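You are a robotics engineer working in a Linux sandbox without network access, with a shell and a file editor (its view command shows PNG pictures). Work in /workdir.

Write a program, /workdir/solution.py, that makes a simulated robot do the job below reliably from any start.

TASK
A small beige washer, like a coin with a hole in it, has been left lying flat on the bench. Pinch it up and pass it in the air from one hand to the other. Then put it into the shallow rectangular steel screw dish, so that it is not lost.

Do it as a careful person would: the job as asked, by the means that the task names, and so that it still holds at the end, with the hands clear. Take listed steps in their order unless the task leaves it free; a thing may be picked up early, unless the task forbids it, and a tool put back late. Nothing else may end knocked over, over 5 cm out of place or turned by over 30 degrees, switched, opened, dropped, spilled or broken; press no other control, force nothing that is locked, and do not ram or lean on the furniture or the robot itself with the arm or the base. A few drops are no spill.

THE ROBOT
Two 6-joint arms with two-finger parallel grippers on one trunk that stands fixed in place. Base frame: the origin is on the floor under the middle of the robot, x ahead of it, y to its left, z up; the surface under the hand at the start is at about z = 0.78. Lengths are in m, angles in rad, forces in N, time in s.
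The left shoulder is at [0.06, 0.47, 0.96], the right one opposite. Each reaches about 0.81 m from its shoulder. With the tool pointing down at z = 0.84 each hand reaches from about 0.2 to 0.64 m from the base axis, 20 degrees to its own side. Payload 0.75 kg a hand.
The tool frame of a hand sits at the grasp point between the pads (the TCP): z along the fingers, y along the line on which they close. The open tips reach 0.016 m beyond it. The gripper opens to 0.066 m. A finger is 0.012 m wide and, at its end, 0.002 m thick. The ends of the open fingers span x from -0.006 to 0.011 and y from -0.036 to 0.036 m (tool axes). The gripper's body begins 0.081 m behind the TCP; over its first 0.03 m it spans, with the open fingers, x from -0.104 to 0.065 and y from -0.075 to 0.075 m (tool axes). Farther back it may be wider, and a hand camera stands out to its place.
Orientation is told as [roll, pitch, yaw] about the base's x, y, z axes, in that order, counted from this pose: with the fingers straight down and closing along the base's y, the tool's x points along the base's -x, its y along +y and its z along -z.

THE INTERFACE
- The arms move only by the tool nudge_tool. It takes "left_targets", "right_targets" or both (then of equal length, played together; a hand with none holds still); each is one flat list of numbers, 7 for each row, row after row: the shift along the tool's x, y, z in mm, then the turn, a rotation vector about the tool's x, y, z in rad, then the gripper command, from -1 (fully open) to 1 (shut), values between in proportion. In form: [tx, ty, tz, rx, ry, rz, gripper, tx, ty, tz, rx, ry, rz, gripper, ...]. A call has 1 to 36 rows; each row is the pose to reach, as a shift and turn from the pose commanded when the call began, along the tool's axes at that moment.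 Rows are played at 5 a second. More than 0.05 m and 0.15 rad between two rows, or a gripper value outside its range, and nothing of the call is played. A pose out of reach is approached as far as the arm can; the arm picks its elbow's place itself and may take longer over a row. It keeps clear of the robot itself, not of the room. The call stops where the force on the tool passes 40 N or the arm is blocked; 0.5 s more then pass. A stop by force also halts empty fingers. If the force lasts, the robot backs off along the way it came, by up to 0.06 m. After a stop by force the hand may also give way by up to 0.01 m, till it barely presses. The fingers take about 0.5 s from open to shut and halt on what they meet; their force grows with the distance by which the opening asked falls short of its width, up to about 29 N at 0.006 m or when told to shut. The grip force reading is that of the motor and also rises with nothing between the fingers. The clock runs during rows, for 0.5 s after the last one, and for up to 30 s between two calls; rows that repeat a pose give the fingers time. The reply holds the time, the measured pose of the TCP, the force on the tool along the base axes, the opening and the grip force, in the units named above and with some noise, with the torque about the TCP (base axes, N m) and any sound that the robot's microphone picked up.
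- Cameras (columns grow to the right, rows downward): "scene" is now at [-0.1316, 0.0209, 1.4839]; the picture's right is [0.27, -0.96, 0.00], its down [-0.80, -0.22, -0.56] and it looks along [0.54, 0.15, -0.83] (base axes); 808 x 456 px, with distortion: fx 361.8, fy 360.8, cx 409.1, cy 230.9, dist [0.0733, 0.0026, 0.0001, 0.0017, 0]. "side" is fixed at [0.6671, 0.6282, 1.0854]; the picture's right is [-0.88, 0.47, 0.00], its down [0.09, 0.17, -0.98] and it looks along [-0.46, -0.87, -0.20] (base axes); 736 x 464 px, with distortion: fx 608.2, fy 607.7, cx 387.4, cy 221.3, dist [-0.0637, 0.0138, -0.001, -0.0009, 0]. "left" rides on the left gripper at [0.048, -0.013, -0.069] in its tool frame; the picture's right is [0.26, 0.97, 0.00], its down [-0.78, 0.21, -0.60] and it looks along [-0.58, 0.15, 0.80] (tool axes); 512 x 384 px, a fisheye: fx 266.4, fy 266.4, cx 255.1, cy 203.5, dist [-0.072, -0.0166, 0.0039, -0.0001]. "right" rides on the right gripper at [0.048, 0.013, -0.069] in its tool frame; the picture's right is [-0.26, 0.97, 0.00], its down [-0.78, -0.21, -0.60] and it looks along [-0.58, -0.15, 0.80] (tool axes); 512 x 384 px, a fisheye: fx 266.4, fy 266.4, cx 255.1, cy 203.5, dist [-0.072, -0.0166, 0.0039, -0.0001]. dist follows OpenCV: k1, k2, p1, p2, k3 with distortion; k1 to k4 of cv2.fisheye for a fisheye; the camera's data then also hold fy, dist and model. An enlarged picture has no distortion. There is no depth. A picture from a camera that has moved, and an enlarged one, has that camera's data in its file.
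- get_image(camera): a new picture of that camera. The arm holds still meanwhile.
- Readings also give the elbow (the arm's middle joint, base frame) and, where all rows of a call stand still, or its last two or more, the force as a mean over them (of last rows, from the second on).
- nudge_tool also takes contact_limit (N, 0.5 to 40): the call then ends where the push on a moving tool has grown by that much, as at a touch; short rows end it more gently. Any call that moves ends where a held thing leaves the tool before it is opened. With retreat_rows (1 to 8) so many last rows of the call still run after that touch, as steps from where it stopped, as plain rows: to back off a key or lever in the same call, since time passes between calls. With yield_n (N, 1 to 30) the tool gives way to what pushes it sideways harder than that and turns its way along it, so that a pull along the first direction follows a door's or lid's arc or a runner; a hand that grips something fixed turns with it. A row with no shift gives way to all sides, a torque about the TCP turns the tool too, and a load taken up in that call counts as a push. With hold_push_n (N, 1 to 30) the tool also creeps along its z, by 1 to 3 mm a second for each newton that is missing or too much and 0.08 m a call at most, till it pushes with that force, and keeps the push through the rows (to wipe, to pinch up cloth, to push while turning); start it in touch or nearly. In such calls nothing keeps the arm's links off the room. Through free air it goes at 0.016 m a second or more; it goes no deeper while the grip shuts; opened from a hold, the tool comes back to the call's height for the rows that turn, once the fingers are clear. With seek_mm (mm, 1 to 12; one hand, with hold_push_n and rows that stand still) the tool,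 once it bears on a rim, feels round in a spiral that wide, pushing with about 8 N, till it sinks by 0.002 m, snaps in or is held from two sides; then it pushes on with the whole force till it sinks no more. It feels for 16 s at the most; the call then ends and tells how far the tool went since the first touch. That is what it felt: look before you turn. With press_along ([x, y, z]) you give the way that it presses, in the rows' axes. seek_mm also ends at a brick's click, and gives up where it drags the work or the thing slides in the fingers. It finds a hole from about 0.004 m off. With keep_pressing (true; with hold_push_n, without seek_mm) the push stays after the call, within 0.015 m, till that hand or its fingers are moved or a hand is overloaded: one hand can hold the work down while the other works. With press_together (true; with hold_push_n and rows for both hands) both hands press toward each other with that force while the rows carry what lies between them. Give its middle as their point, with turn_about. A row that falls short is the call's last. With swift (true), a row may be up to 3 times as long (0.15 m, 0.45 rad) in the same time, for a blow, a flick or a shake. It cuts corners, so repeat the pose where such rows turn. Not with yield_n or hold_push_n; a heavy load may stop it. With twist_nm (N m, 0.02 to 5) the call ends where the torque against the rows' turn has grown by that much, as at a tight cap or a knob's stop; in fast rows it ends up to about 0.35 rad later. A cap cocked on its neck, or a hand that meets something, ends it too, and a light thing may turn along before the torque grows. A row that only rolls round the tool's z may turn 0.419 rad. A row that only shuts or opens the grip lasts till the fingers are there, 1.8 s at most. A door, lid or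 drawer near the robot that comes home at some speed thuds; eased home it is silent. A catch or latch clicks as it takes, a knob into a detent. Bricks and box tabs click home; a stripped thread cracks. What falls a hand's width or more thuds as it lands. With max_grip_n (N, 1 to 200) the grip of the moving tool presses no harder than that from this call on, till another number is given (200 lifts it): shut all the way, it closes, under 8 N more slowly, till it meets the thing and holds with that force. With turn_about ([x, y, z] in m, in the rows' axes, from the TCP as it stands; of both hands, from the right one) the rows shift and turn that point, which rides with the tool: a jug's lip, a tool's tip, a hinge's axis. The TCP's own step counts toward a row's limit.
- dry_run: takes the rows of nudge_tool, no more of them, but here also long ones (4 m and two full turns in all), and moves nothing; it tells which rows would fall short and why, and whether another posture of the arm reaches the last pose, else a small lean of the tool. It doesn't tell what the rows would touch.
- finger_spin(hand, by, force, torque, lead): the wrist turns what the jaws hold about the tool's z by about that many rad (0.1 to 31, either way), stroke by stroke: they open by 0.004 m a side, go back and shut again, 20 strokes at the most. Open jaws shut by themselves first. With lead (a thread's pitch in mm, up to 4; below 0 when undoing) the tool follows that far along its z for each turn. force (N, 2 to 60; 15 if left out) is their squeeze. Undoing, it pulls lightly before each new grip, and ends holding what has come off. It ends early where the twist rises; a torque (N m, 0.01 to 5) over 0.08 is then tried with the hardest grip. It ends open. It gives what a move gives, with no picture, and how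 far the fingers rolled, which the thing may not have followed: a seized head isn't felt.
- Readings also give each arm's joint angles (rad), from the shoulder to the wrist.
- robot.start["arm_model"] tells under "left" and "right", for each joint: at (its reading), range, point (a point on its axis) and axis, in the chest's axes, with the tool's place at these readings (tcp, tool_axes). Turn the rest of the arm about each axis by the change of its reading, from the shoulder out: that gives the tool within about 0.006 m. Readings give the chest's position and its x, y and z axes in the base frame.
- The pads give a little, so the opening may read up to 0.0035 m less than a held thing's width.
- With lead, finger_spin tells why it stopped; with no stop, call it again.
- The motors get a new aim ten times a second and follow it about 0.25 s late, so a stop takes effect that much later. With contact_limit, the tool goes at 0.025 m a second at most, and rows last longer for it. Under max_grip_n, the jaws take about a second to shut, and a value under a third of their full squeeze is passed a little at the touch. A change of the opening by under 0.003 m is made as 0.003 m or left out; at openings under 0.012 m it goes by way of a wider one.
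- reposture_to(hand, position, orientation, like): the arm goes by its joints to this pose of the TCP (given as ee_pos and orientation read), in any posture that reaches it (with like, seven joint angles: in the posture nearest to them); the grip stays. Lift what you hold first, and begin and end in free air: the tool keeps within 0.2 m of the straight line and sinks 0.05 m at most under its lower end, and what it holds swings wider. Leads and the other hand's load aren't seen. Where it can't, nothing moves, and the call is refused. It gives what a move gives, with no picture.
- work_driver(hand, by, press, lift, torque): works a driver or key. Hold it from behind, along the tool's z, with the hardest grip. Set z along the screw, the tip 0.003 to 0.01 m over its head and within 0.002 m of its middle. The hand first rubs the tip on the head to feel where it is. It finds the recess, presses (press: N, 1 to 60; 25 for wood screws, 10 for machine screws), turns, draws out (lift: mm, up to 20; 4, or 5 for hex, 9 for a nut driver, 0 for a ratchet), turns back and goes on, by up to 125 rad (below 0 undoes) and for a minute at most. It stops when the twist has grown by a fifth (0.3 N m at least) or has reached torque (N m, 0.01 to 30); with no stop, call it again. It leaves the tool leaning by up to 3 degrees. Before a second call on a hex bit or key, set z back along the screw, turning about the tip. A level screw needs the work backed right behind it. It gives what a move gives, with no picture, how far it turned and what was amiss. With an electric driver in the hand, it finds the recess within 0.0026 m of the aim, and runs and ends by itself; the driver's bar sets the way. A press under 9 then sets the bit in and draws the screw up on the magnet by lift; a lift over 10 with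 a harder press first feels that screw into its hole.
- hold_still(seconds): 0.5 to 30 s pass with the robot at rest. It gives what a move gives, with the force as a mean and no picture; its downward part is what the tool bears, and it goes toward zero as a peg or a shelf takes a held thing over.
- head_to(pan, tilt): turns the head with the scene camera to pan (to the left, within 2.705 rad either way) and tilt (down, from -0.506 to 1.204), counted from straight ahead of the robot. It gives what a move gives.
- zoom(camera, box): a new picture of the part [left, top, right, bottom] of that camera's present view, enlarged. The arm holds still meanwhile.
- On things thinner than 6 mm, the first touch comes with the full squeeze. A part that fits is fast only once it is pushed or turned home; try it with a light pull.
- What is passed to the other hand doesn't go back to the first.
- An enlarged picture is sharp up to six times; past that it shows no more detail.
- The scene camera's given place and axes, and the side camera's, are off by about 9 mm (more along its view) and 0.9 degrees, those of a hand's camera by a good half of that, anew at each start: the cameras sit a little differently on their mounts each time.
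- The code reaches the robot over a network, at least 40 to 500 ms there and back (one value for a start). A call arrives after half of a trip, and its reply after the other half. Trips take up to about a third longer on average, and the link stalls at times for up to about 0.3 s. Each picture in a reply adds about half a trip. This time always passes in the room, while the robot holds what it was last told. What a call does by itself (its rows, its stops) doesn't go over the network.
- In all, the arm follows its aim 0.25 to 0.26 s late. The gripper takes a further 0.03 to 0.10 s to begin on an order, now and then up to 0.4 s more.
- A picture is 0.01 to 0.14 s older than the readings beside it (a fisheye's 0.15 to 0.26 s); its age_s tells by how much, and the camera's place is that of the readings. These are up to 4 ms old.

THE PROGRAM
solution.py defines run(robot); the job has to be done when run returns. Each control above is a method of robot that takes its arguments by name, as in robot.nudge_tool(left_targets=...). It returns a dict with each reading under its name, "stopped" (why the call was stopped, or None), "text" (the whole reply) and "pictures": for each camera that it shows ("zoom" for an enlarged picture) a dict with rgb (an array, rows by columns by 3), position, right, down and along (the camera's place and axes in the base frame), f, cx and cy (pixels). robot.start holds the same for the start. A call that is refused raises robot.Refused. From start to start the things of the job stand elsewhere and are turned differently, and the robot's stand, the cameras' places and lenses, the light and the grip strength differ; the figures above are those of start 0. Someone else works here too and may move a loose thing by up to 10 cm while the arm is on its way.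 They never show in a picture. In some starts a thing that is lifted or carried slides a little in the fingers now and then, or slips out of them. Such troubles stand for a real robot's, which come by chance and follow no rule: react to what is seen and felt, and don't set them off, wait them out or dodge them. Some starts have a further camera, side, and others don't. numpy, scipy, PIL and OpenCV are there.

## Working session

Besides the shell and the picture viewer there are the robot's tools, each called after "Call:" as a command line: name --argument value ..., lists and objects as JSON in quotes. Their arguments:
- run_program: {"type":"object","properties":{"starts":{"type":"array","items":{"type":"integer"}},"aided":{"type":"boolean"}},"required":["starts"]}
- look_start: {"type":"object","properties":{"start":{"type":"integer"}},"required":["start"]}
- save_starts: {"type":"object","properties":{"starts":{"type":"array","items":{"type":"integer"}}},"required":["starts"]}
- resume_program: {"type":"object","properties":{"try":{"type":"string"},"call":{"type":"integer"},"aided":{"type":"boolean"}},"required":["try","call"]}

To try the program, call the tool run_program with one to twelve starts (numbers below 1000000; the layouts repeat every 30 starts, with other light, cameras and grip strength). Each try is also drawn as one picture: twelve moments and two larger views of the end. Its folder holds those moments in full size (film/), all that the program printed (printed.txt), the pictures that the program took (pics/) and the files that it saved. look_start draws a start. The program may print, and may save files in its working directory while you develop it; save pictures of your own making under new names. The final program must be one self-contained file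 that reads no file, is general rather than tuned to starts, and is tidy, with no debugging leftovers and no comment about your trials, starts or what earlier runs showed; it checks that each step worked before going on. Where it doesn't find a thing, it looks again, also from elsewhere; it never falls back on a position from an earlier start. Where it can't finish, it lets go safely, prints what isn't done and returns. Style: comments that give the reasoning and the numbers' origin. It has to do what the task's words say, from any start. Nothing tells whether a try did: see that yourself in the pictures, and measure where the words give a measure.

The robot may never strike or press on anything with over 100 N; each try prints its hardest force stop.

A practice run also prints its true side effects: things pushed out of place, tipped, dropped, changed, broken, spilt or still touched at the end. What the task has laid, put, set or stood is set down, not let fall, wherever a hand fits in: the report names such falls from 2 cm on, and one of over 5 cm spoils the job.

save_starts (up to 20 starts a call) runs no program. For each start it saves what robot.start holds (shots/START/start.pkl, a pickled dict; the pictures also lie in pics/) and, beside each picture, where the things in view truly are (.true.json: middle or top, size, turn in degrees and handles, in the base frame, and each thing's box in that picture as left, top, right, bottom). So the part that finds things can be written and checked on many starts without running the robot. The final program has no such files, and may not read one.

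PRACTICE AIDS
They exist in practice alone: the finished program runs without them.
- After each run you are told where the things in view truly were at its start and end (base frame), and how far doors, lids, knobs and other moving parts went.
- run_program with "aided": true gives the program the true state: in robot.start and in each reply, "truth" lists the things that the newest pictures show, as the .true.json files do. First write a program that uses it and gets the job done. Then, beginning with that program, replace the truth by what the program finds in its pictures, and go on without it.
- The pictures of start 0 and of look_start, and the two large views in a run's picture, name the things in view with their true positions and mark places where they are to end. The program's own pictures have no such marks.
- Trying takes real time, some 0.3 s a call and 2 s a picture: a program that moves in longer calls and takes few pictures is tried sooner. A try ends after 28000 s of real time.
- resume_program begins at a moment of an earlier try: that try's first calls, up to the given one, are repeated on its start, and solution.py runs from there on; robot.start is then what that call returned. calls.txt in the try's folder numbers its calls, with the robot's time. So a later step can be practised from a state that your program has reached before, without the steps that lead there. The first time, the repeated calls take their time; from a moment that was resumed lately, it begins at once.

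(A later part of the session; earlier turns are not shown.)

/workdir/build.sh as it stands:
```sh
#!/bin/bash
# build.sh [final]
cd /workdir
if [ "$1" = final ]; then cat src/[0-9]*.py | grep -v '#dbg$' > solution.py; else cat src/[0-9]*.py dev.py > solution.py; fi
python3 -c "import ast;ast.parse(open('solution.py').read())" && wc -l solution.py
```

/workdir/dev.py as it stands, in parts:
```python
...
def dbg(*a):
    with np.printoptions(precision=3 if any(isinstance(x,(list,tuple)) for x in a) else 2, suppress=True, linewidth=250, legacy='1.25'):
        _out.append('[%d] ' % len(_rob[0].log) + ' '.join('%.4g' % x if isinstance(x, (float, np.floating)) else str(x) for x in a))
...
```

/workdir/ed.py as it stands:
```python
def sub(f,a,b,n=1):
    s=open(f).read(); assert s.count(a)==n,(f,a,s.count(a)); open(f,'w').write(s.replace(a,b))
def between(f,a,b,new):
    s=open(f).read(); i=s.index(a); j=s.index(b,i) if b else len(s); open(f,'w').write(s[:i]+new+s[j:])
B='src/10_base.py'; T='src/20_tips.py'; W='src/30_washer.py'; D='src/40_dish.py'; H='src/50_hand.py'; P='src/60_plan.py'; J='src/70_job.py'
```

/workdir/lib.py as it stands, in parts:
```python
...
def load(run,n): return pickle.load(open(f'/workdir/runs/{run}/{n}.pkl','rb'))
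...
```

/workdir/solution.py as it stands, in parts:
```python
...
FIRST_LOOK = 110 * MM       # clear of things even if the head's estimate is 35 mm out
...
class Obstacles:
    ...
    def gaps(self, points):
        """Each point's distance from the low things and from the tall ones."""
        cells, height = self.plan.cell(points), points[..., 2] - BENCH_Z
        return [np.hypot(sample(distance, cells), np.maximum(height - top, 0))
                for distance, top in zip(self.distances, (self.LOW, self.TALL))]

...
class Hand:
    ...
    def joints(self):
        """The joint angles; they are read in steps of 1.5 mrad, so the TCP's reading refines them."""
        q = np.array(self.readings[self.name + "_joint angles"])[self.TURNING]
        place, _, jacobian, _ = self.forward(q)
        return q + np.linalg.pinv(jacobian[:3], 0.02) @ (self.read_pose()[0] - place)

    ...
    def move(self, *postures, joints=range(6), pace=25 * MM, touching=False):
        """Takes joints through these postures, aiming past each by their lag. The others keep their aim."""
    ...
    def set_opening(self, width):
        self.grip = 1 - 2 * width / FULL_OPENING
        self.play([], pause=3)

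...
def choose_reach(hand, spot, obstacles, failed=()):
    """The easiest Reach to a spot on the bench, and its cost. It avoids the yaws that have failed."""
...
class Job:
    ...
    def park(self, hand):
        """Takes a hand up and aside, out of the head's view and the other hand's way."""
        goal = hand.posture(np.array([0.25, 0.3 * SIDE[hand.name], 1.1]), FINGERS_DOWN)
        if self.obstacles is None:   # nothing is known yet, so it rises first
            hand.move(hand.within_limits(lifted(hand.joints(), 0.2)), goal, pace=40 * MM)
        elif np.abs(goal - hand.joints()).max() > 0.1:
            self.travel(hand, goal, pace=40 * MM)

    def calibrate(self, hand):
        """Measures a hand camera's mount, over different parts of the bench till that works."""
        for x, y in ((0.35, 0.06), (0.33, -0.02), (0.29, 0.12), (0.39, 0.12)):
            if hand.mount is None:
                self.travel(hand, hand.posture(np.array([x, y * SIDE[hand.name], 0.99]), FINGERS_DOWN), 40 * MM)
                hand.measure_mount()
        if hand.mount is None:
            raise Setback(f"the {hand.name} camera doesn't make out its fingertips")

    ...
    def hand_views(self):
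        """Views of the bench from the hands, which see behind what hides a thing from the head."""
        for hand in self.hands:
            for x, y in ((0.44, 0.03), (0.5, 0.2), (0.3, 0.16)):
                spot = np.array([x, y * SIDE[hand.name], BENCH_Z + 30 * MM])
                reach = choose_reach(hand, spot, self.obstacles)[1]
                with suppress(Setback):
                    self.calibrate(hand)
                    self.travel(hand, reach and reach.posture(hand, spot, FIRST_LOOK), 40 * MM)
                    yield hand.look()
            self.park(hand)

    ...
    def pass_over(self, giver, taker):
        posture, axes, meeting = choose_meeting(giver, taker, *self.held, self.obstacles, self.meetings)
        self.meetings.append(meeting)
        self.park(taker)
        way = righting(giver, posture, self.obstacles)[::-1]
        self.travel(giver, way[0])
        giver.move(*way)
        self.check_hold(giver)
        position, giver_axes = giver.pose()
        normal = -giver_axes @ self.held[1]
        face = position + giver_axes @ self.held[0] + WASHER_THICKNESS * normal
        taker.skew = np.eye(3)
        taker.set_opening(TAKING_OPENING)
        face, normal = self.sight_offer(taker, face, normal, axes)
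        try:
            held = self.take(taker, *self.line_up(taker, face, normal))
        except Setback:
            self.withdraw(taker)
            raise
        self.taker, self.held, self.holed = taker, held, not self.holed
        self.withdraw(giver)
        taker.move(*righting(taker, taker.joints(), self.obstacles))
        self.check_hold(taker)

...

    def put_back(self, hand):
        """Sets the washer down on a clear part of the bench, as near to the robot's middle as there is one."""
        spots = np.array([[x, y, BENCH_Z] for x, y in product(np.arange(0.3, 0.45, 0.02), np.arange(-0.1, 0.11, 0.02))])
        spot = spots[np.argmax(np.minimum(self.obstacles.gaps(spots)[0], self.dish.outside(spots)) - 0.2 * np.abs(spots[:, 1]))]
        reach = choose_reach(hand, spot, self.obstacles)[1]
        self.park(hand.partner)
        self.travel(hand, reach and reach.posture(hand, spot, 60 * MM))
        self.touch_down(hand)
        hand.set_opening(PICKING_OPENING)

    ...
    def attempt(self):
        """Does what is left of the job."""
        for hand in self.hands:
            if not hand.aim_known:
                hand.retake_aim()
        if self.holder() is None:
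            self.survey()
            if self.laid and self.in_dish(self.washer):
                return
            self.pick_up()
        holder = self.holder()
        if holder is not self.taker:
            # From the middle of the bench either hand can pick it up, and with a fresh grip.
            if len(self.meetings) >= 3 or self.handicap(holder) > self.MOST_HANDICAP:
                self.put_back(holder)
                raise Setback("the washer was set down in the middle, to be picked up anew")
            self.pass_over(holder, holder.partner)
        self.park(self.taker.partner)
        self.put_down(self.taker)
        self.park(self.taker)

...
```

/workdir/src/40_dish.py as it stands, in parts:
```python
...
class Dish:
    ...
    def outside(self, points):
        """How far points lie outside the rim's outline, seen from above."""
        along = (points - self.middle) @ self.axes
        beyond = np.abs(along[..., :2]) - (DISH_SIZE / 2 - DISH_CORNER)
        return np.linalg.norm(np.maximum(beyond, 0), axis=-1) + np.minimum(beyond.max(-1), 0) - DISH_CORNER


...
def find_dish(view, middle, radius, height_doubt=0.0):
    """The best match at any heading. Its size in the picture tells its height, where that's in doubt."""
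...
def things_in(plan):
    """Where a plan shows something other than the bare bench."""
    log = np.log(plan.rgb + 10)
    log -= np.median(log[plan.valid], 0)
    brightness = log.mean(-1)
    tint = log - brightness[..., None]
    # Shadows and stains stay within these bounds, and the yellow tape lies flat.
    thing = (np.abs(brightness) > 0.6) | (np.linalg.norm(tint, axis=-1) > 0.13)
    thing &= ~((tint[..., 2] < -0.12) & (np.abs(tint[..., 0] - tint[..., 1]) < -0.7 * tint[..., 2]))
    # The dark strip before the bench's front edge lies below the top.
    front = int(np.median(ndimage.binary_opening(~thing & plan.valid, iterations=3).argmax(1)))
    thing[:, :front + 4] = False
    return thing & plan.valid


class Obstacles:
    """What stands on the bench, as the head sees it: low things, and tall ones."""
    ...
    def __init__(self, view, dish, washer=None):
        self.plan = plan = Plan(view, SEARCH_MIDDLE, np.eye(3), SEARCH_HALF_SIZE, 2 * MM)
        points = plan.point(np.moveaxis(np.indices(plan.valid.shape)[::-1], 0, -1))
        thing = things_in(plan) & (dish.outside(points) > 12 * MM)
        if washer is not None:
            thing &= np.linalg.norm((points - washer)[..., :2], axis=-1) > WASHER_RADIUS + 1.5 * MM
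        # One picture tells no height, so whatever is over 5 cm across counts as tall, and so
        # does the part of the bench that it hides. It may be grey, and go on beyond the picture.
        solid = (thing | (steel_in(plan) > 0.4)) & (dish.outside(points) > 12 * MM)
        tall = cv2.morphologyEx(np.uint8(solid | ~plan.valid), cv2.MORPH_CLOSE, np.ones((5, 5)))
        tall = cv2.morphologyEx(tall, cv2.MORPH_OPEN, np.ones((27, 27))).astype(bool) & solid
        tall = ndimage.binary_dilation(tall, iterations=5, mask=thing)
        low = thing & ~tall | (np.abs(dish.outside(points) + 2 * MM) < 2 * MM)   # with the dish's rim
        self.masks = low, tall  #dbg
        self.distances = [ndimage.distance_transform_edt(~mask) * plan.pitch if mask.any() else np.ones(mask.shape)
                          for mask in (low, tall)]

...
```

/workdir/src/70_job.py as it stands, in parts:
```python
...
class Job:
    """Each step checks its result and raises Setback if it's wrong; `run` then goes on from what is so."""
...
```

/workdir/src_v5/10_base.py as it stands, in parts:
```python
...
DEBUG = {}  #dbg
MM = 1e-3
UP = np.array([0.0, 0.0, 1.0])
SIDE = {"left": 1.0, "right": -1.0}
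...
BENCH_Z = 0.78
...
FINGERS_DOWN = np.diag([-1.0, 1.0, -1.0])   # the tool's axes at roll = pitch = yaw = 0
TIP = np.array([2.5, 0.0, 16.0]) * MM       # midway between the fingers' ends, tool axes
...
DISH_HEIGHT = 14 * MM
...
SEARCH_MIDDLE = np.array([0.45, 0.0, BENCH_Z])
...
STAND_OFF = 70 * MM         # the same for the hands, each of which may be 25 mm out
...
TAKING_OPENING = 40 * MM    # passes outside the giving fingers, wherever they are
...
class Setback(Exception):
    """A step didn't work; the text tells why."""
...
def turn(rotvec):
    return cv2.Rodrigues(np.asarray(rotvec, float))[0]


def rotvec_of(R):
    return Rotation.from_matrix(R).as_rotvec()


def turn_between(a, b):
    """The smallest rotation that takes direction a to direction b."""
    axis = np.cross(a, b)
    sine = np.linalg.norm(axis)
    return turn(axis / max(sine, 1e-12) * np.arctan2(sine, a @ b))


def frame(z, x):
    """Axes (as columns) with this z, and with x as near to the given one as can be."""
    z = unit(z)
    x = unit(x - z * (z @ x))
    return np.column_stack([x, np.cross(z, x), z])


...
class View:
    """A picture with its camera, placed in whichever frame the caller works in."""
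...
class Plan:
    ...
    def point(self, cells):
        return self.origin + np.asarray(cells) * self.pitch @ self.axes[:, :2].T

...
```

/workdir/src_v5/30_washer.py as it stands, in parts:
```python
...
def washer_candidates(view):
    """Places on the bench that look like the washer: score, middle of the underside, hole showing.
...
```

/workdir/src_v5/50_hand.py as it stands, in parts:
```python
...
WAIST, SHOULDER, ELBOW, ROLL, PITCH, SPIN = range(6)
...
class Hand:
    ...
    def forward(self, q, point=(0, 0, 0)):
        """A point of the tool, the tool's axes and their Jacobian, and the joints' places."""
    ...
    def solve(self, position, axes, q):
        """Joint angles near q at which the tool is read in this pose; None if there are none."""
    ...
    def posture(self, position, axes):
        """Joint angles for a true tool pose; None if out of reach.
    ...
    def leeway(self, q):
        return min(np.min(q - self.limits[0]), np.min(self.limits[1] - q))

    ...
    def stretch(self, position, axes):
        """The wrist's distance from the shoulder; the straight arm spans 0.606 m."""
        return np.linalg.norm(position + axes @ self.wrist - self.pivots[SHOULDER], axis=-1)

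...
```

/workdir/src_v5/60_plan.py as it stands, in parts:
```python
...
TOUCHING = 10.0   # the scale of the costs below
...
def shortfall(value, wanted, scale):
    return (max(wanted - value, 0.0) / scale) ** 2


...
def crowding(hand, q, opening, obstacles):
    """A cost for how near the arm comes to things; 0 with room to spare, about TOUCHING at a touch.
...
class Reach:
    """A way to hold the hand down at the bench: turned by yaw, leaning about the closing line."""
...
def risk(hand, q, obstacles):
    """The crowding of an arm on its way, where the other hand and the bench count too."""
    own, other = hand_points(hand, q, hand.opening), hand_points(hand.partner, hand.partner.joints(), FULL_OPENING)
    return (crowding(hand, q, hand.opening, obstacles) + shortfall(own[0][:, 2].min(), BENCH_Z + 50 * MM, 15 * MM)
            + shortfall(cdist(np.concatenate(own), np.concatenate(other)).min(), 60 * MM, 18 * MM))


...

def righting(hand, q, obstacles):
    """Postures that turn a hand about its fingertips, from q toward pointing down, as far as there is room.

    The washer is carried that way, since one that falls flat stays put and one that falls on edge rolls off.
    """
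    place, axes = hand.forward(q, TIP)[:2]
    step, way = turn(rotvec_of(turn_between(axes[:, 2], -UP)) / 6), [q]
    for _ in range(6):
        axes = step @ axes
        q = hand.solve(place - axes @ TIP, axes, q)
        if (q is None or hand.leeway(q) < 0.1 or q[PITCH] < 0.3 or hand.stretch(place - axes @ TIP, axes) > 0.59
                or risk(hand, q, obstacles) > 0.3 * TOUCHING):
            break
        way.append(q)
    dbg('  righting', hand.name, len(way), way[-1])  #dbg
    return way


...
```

View /workdir/v/a.png

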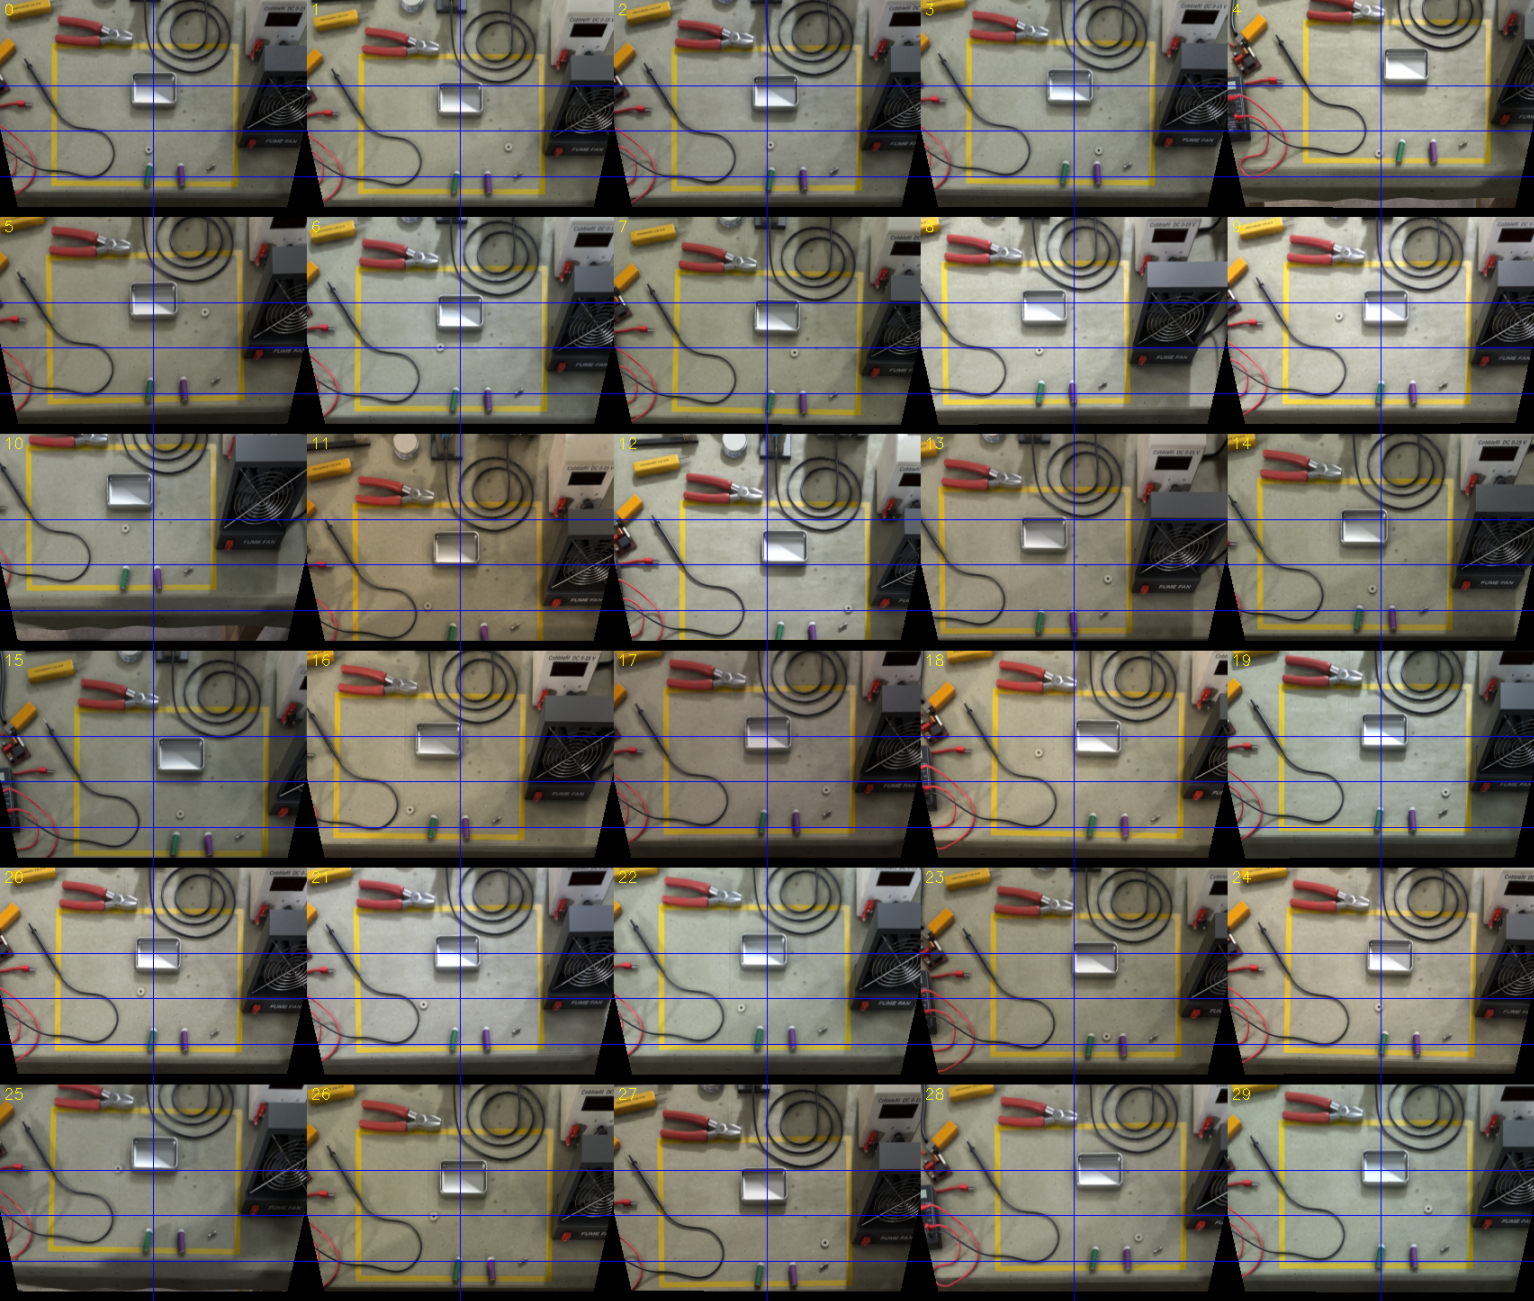

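```bash
cd /workdir; python3 - <<'E'
from ed import *
sub(D,'''    """Where a plan shows something other than the bare bench."""''','''    """Where a plan shows something other than the bare bench, and the column where the bench begins."""''')
sub(D,'''    return thing & plan.valid
''','''    return thing & plan.valid, front
''')
sub(D,'''        thing = things_in(plan) & (dish.outside(points) > 12 * MM)
''','''        thing, front = things_in(plan)
        self.front_edge = plan.point([front, 0])[0]
        thing &= dish.outside(points) > 12 * MM
''')
E
cat > t_meet.py <<'E'
from lib import *
S=pickle.load(open('surveys.pkl','rb'))
class R: pass
def setup(k):
    run,pic,st=S[k]; v=View(pic); r=R(); r.start=st; J=Job(r)
    J.dish=find_dish(v, SEARCH_MIDDLE + DISH_HEIGHT * UP, 0.26); J.washer=max(washer_candidates(v),key=lambda w:w[0])[1]
    J.obstacles=Obstacles(v,J.dish,J.washer); return J
if __name__=='__main__':
    print([(k,round(setup(k).obstacles.front_edge,3),round(setup(k).dish.middle[0]-setup(k).obstacles.front_edge,3)) for k in (0,3,4,8,10,11,12,15,25,27)])
    J=setup(int(sys.argv[1])); ob=J.obstacles; print(J.hands[0].limits, 'front',ob.front_edge,'dish',J.dish.middle)
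    lean=np.radians(-15); held=TIP+[0,0,-2.8e-3]; normal=UP@Reach(0,lean).axes
    for giver in J.hands:
        taker=giver.partner
        for yaw in (-10,0,10,20):
            toward=turn(np.radians(yaw)*-UP)@np.array([0,-SIDE[giver.name],0]); side=turn(np.radians(yaw)*-UP)[:,0]
            for dx in (0.09,0.14):
                out=[]
                for height in (0.16,0.2,0.24,0.28):
                    best=(99,0,0,None)
                    for y,roll in product(np.arange(-0.08,0.21,0.04),(-1,1)):
                        place=np.array([ob.front_edge+dx,y,BENCH_Z+height])
                        ga=frame(toward,UP+roll*side)@frame(-normal,np.eye(3)[0]).T; ta=frame(-toward,UP-roll*side)
                        ps=[(h,h.posture(place-a@(p+[0,0,b]),a)) for h,a,p in((giver,ga,held),(taker,ta,TIP)) for b in(0,STAND_OFF)]
                        if any(q is None for _,q in ps): continue
                        c=[sum(crowding(h,q,TAKING_OPENING,ob) for h,q in ps),sum(shortfall(h.leeway(q),0.6,0.2) for h,q in ps),sum(shortfall(q[PITCH],0.7,0.2) for h,q in ps)]
                        if sum(c)<best[0]: best=(sum(c),y,roll,np.round(c,1))
                    out.append('h%.2f y%.2f r%d %s'%(height,best[1],best[2],best[3]))
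                print(giver.name,'yaw',yaw,'dx',dx,' | '.join(out),flush=True)
E
python3 t_meet.py 0
```

```text
[(0, np.float64(0.26), np.float64(0.223)), (3, np.float64(0.26), np.float64(0.23)), (4, np.float64(0.276), np.float64(0.26)), (8, np.float64(0.26), np.float64(0.223)), (10, np.float64(0.232), np.float64(0.322)), (11, np.float64(0.232), np.float64(0.195)), (12, np.float64(0.236), np.float64(0.194)), (15, np.float64(0.232), np.float64(0.22)), (25, np.float64(0.266), np.float64(0.26)), (27, np.float64(0.234), np.float64(0.225))]
[[-3.05 -1.82  0.03 -3.05 -1.83 -3.05]
 [ 3.05  1.22  3.11  3.05  2.2   3.05]] front 0.26 dish [ 0.48 -0.    0.79]
left yaw -10 dx 0.09 h0.16 y0.20 r1 [1.6 6.1 0. ] | h0.20 y0.16 r1 [1.2 1.5 0. ] | h0.24 y0.16 r1 [0.  0.7 0. ] | h0.28 y0.08 r1 [0. 0. 0.]
left yaw -10 dx 0.14 h0.16 y0.16 r-1 [10.5  6.1  0. ] | h0.20 y0.16 r-1 [1.  3.8 0. ] | h0.24 y0.16 r-1 [0.2 2.4 0. ] | h0.28 y0.08 r1 [0. 0. 0.]
left yaw 0 dx 0.09 h0.16 y0.20 r-1 [0.  3.2 0. ] | h0.20 y0.20 r-1 [0.  1.7 0. ] | h0.24 y0.20 r-1 [0.  0.8 0. ] | h0.28 y0.08 r-1 [0. 0. 0.]
left yaw 0 dx 0.14 h0.16 y0.20 r-1 [1.9 6.2 0. ] | h0.20 y0.16 r-1 [1.5 1.5 0. ] | h0.24 y0.16 r-1 [0.5 0.7 0. ] | h0.28 y0.08 r-1 [0. 0. 0.]
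left yaw 10 dx 0.09 h0.16 y0.20 r-1 [0.  2.6 0.1] | h0.20 y0.16 r-1 [0.6 0.5 0. ] | h0.24 y0.12 r-1 [0. 0. 0.] | h0.28 y0.08 r-1 [0. 0. 0.]
left yaw 10 dx 0.14 h0.16 y0.20 r-1 [0.  3.9 0.2] | h0.20 y0.16 r-1 [1.2 0.7 0. ] | h0.24 y0.16 r-1 [0.3 0.3 0.2] | h0.28 y0.08 r-1 [0. 0. 0.]
left yaw 20 dx 0.09 h0.16 y0.08 r-1 [0.  8.7 0. ] | h0.20 y0.08 r-1 [0.  7.9 0. ] | h0.24 y0.04 r-1 [2.  4.4 0. ] | h0.28 y0.00 r-1 [0.  1.3 0. ]
left yaw 20 dx 0.14 h0.16 y0.16 r-1 [0.3 6.6 0. ] | h0.20 y0.16 r-1 [0.  5.4 0.3] | h0.24 y0.08 r-1 [0.1 2.  0. ] | h0.28 y0.08 r-1 [0.  0.9 0.3]
right yaw -10 dx 0.09 h0.16 y0.16 r-1 [1.6 0.6 0.1] | h0.20 y0.16 r-1 [0.1 0.2 0.2] | h0.24 y0.12 r-1 [0. 0. 0.] | h0.28 y0.04 r-1 [0. 0. 0.]
right yaw -10 dx 0.14 h0.16 y0.16 r-1 [0.7 1.8 0. ] | h0.20 y0.16 r-1 [0.  0.9 0. ] | h0.24 y0.12 r-1 [0. 0. 0.] | h0.28 y0.04 r-1 [0. 0. 0.]
right yaw 0 dx 0.09 h0.16 y0.16 r-1 [0.  0.3 0.9] | h0.20 y0.12 r-1 [0.  0.  0.7] | h0.24 y0.12 r1 [0. 0. 0.] | h0.28 y0.04 r1 [0. 0. 0.]
right yaw 0 dx 0.14 h0.16 y0.16 r-1 [0.8 0.9 0.9] | h0.20 y0.16 r-1 [0.  0.4 1.6] | h0.24 y0.12 r1 [0.  0.4 0. ] | h0.28 y0.08 r1 [0. 0. 0.]
right yaw 10 dx 0.09 h0.16 y0.16 r1 [1.7 0.6 0. ] | h0.20 y0.16 r1 [0.2 0.2 0.1] | h0.24 y0.08 r1 [0. 0. 0.] | h0.28 y-0.04 r1 [0. 0. 0.]
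right yaw 10 dx 0.14 h0.16 y0.16 r1 [0.7 1.9 0. ] | h0.20 y0.16 r1 [0. 1. 0.] | h0.24 y0.12 r1 [0. 0. 0.] | h0.28 y0.04 r1 [0. 0. 0.]
right yaw 20 dx 0.09 h0.16 y0.16 r1 [0.  0.6 0.7] | h0.20 y0.08 r1 [0.  0.  0.1] | h0.24 y0.08 r1 [0.  0.  0.5] | h0.28 y-0.04 r1 [0. 0. 0.]
right yaw 20 dx 0.14 h0.16 y0.16 r1 [0.9 1.5 0.7] | h0.20 y0.12 r1 [1.6 0.2 0.4] | h0.24 y0.08 r1 [0.  0.  0.2] | h0.28 y0.00 r1 [0. 0. 0.]
```

```bash
cd /workdir; python3 - <<'E'
from ed import *
sub(D,'''    """Where a plan shows something other than the bare bench, and the column where the bench begins."""''','''    """Where a plan shows something other than the bare bench."""''')
sub(D,'''    return thing & plan.valid, front
''','''    return thing & plan.valid
''')
sub(D,'''        thing, front = things_in(plan)
        self.front_edge = plan.point([front, 0])[0]
        thing &= dish.outside(points) > 12 * MM
''','''        thing = things_in(plan) & (dish.outside(points) > 12 * MM)
''')
between(P,'def righting(',None,'''def way_down(hand, q, goal, obstacles):
    """Postures from q toward pointing down with the fingertips at a goal, as far as there is room.

    The washer is carried low and flat wherever it can be: should it slip, it then stays
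    where it lands, while one that falls on edge from high up rolls away.
    """
    place, axes = hand.forward(q, TIP)[:2]
    shift, step, way = (goal - place) / 6, turn(rotvec_of(turn_between(axes[:, 2], -UP)) / 6), [q]
    for _ in range(6):
        for tips, turned in ((place + shift, step @ axes), (place, step @ axes), (place + shift, axes)):
            position = tips - turned @ TIP
            q = hand.solve(position, turned, way[-1])
            if (q is not None and hand.leeway(q) > 0.1 and q[PITCH] > 0.3 and hand.stretch(position, turned) < 0.59
                    and risk(hand, q, obstacles) < 0.3 * TOUCHING):
                place, axes = tips, turned
                way.append(q)
                break
    dbg('  way_down', hand.name, len(way), way[-1], place, np.degrees(np.arccos(-axes[2, 2])))  #dbg
    return way


def choose_meeting(giver, taker, held, normal, clearing, obstacles, failed):
    """Where the hands meet: the giver's posture there, the taker's axes, and a name for the choice.

    They meet tip to tip along the washer's axis, their closing lines at right angles, so
    that each has two free sides of the rim. `held` and `normal` tell where the washer is
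    in the giver's tool frame. In case it slips, they meet as low as they can, above the clearing.
    """
    toward_taker = np.array([0, -SIDE[giver.name], 0])
    offsets = product((0.0, -0.04, -0.08, -0.12), np.arange(-0.12, 0.21, 0.04), (0.16, 0.19, 0.22, 0.25, 0.28))
    best = (np.inf,)
    for offset, roll in product(offsets, (-1, 1)):
        # Toward the robot the bench ends, so that way counts most.
        cost = (offset[0] / 0.06) ** 2 + (offset[1] / 0.15) ** 2 + 8 * offset[2]
        cost += sum(roll == other_roll and abs(offset[1] - other_y) < 0.1 for other_roll, other_y in failed)
        if cost >= best[0]:
            continue
        # Both cameras look from above, one from either side.
        giver_axes = frame(toward_taker, UP + [roll, 0, 0]) @ frame(-normal, np.eye(3)[0]).T
        taker_axes = frame(-toward_taker, UP - [roll, 0, 0])
        postures = [(hand, hand.posture(clearing + offset - axes @ (point + [0, 0, back]), axes))
                    for hand, axes, point in ((giver, giver_axes, held), (taker, taker_axes, TIP))
                    for back in (0, STAND_OFF)]
        if any(q is None for _, q in postures):
            continue
        # The wrists need room to turn, and must be bent for their roll to move the fingertips.
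        cost += sum(crowding(hand, q, TAKING_OPENING, obstacles) + shortfall(hand.leeway(q), 0.6, 0.2)
                    + shortfall(q[PITCH], 0.7, 0.2) for hand, q in postures)
        if cost < best[0]:
            best = (cost, postures[0][1], taker_axes, (roll, offset[1]))
            DEBUG['meeting'] = (round(cost, 1), clearing + offset - BENCH_Z * UP, roll, [round(hand.stretch(*hand.forward(q)[:2]), 3) for hand, q in postures])  #dbg
    dbg('   meeting', DEBUG.get('meeting'))  #dbg
    if best[0] > 2 * TOUCHING:
        raise Setback("there is no free place for the hands to meet")
    return best[1:]
''')
E
cat > t_meet2.py <<'E'
from t_meet import *
for k in map(int,sys.argv[1:]):
    J=setup(k); ob=J.obstacles
    clearing=np.r_[J.dish.middle[:2]+[-0.08,0.02],BENCH_Z]
    for giver in J.hands:
      for lean in (-5,-25):
        held=TIP+[0,0,-2.8e-3]; normal=UP@Reach(0,np.radians(lean)).axes
        taker=giver.partner
        for h in J.hands:
            q=h.posture(np.array([0.25, 0.3 * SIDE[h.name], 1.1]), FINGERS_DOWN); h.joints=(lambda q: lambda: q)(q)
        t=time.time(); q,ax,_=choose_meeting(giver,taker,held,normal,clearing,ob,[]); t=time.time()-t
        def end(h,w): p,a=h.forward(w[-1],TIP)[:2]; return '%d %s tilt %.0f'%(len(w),p-BENCH_Z*UP,np.degrees(np.arccos(-a[2,2])))
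        w=way_down(giver,q,clearing+0.07*UP,ob)
        qt=taker.posture(giver.forward(q,held)[0]-ax@TIP,ax); w2=way_down(taker,qt,J.dish.floor+0.11*UP,ob)
        print(k,giver.name[0],lean,'clear',clearing[:2],*DEBUG['meeting'][:3],np.array(DEBUG['meeting'][3]),'%.1fs'%t,'| giver',end(giver,w),'| taker',end(taker,w2),flush=True)
E
python3 t_meet2.py 0 4 8 10 12 15
```

```text
0 l -5 clear [0.4  0.02] 2.5 [0.4  0.1  0.28] -1 [0.38 0.36 0.5  0.45] 1.2s | giver 7 [0.4  0.02 0.07] tilt 0 | taker 7 [ 0.48 -0.    0.11] tilt 30
0 l -25 clear [0.4  0.02] 2.5 [0.4  0.1  0.28] 1 [0.47 0.48 0.5  0.46] 1.1s | giver 7 [0.4  0.02 0.07] tilt 12 | taker 7 [ 0.48 -0.    0.11] tilt 30
0 r -5 clear [0.4  0.02] 2.5 [0.4  0.1  0.28] -1 [0.5  0.45 0.39 0.36] 1.0s | giver 7 [0.4  0.02 0.07] tilt 14 | taker 7 [ 0.48 -0.    0.11] tilt 30
0 r -25 clear [0.4  0.02] 2.1 [0.4  0.06 0.25] 1 [0.54 0.53 0.4  0.37] 0.7s | giver 7 [0.4  0.02 0.07] tilt 12 | taker 7 [ 0.48 -0.    0.11] tilt 30
4 l -5 clear [ 0.46 -0.04] 2.9 [0.42 0.   0.28] -1 [0.44 0.4  0.45 0.41] 1.4s | giver 7 [ 0.46 -0.04  0.07] tilt 29 | taker 7 [ 0.54 -0.06  0.11] tilt 30
4 l -25 clear [ 0.46 -0.04] 2.5 [0.46 0.04 0.28] 1 [0.54 0.54 0.51 0.47] 1.7s | giver 7 [ 0.46 -0.04  0.07] tilt 36 | taker 7 [ 0.54 -0.06  0.11] tilt 30
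4 r -5 clear [ 0.46 -0.04] 3.3 [0.42 0.   0.28] 1 [0.47 0.43 0.45 0.41] 1.6s | giver 7 [ 0.46 -0.04  0.07] tilt 29 | taker 5 [ 0.5  -0.04  0.17] tilt 45
4 r -25 clear [ 0.46 -0.04] 2.2 [ 0.46 -0.04  0.28] 1 [0.54 0.54 0.5  0.47] 0.7s | giver 7 [ 0.46 -0.04  0.07] tilt 12 | taker 4 [ 0.48 -0.04  0.22] tilt 45
8 l -5 clear [0.4  0.08] 2.8 [0.36 0.12 0.28] -1 [0.34 0.32 0.49 0.44] 1.3s | giver 7 [0.4  0.08 0.07] tilt 0 | taker 6 [0.46 0.07 0.14] tilt 45
8 l -25 clear [0.4  0.08] 2.8 [0.36 0.12 0.28] -1 [0.33 0.3  0.49 0.44] 1.3s | giver 7 [0.4  0.08 0.07] tilt 0 | taker 6 [0.46 0.07 0.14] tilt 45
8 r -5 clear [0.4  0.08] 2.8 [0.36 0.12 0.28] 1 [0.51 0.46 0.35 0.33] 1.4s | giver 7 [0.4  0.08 0.07] tilt 43 | taker 7 [0.48 0.06 0.11] tilt 15
8 r -25 clear [0.4  0.08] 2.3 [0.4  0.04 0.28] 1 [0.54 0.53 0.41 0.39] 0.9s | giver 7 [0.4  0.08 0.07] tilt 36 | taker 7 [0.48 0.06 0.11] tilt 15
10 l -5 clear [0.47 0.07] 2.9 [0.43 0.11 0.28] -1 [0.41 0.38 0.53 0.48] 1.8s | giver 7 [0.47 0.07 0.07] tilt nan | taker 6 [0.53 0.06 0.14] tilt 60
10 l -25 clear [0.47 0.07] 2.9 [0.43 0.11 0.28] -1 [0.39 0.36 0.53 0.48] 1.7s | giver 7 [0.47 0.07 0.07] tilt 0 | taker 6 [0.53 0.06 0.14] tilt 60
10 r -5 clear [0.47 0.07] 3.0 [0.43 0.11 0.28] 1 [0.54 0.5  0.41 0.4 ] 1.6s | giver 7 [0.47 0.07 0.07] tilt 43 | taker 6 [0.53 0.06 0.14] tilt 30
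10 r -25 clear [0.47 0.07] 2.8 [0.43 0.03 0.28] 1 [0.56 0.55 0.45 0.42] 1.9s | giver 2 [0.44 0.04 0.24] tilt 61 | taker 6 [0.53 0.05 0.14] tilt 30
12 l -5 clear [ 0.35 -0.02] 2.5 [0.35 0.06 0.28] 1 [0.38 0.35 0.44 0.39] 1.1s | giver 7 [ 0.35 -0.02  0.07] tilt 29 | taker 7 [ 0.43 -0.04  0.11] tilt 0
12 l -25 clear [ 0.35 -0.02] 2.5 [0.35 0.06 0.28] 1 [0.44 0.44 0.44 0.39] 1.1s | giver 7 [ 0.35 -0.02  0.07] tilt 24 | taker 7 [ 0.43 -0.04  0.11] tilt 0
12 r -5 clear [ 0.35 -0.02] 2.5 [0.35 0.06 0.28] -1 [0.44 0.39 0.36 0.33] 1.1s | giver 7 [ 0.35 -0.02  0.07] tilt 0 | taker 7 [ 0.43 -0.04  0.11] tilt 45
12 r -25 clear [ 0.35 -0.02] 2.1 [0.35 0.02 0.25] 1 [0.48 0.47 0.38 0.34] 0.7s | giver 7 [ 0.35 -0.02  0.07] tilt 12 | taker 6 [ 0.4  -0.02  0.16] tilt 15
15 l -5 clear [ 0.37 -0.04] 2.4 [0.37 0.   0.28] 1 [0.43 0.39 0.41 0.38] 1.0s | giver 7 [ 0.37 -0.04  0.07] tilt 43 | taker 7 [ 0.45 -0.06  0.11] tilt 0
15 l -25 clear [ 0.37 -0.04] 2.4 [0.37 0.   0.28] 1 [0.49 0.48 0.41 0.38] 1.0s | giver 7 [ 0.37 -0.04  0.07] tilt 24 | taker 7 [ 0.45 -0.06  0.11] tilt 0
15 r -5 clear [ 0.37 -0.04] 2.8 [0.33 0.   0.28] 1 [0.4  0.36 0.39 0.34] 1.3s | giver 7 [ 0.37 -0.04  0.07] tilt 29 | taker 7 [ 0.45 -0.06  0.11] tilt 30
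15 r -25 clear [ 0.37 -0.04] 2.2 [ 0.37 -0.04  0.28] 1 [0.47 0.47 0.44 0.4 ] 0.7s | giver 7 [ 0.37 -0.04  0.07] tilt 12 | taker 7 [ 0.45 -0.06  0.11] tilt 30/workdir/src/60_plan.py:147: RuntimeWarning: invalid value encountered in arccos
  dbg('  way_down', hand.name, len(way), way[-1], place, np.degrees(np.arccos(-axes[2, 2])))  #dbg
/workdir/t_meet2.py:12: RuntimeWarning: invalid value encountered in arccos
  def end(h,w): p,a=h.forward(w[-1],TIP)[:2]; return '%d %s tilt %.0f'%(len(w),p-BENCH_Z*UP,np.degrees(np.arccos(-a[2,2])))
```

```bash
cd /workdir; python3 - <<'E'
from ed import *
sub(P,"np.degrees(np.arccos(-axes[2, 2])))  #dbg","np.degrees(np.arccos(min(1, -axes[2, 2]))))  #dbg")
sub(J,'''        posture, axes, meeting = choose_meeting(giver, taker, *self.held, self.obstacles, self.meetings)
        self.meetings.append(meeting)
        self.park(taker)
        way = righting(giver, posture, self.obstacles)[::-1]
''','''        clearing = self.clearing()
        posture, axes, meeting = choose_meeting(giver, taker, *self.held, clearing, self.obstacles, self.meetings)
        self.meetings.append(meeting)
        self.park(taker)
        way = way_down(giver, posture, clearing + 65 * MM * UP, self.obstacles)[::-1]
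''')
sub(J,'''        taker.move(*righting(taker, taker.joints(), self.obstacles))
''','''        taker.move(*way_down(taker, taker.joints(), clearing + FIRST_LOOK * UP, self.obstacles))
''')
between(J,'''    def put_back(self, hand):''','''        reach = choose_reach(hand, spot, self.obstacles)[1]
        self.park(hand.partner)''','''    def put_back(self, hand):
        spot = self.clearing()
''')
sub(J,'''    def calibrate(self, hand):''','''    def clearing(self):
        """The freest spot of the bench just before the dish, and near the middle, where both hands reach."""
        spots = np.array([[self.dish.middle[0] - before, y, BENCH_Z]
                          for before, y in product((0.08, 0.09, 0.1), np.arange(-0.08, 0.09, 0.02))])
        room = np.minimum(self.obstacles.gaps(spots)[0], self.dish.outside(spots))
        return spots[np.argmax(room - 0.2 * np.abs(spots[:, 1]))]

    def calibrate(self, hand):''')
sub(J,"the washer was set down in the middle, to be picked up anew","the washer was set down in the clearing, to be picked up anew")
sub(J,"# From the middle of the bench either hand can pick it up, and with a fresh grip.","# From the clearing either hand can pick it up, and with a fresh grip.")
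E
cat > scen2.py <<'E'

# ---- practice: drop it at the meeting again and again ----
Job.ATTEMPTS = 14
_offer = Job.sight_offer
def sight_offer(self, taker, face, normal, axes):
    self.drops = getattr(self, 'drops', 0) + 1
    if self.drops > 5: return _offer(self, taker, face, normal, axes)
    giver = taker.partner
    self.dropped = face
    giver.set_opening(40 * MM)
    raise Setback('drop %s %s' % (giver.name, np.round(face, 2)))
Job.sight_offer = sight_offer
_survey = Job.survey
def survey(self):
    _survey(self)
    if getattr(self, 'dropped', None) is not None:
        print(' moved', np.round((self.washer - self.dropped)[:2] * 1e3)); self.dropped = None
Job.survey = survey
E
./build.sh; cat scen2.py >> solution.py; cp -r src src_v6
```

```text
1444 solution.py
```

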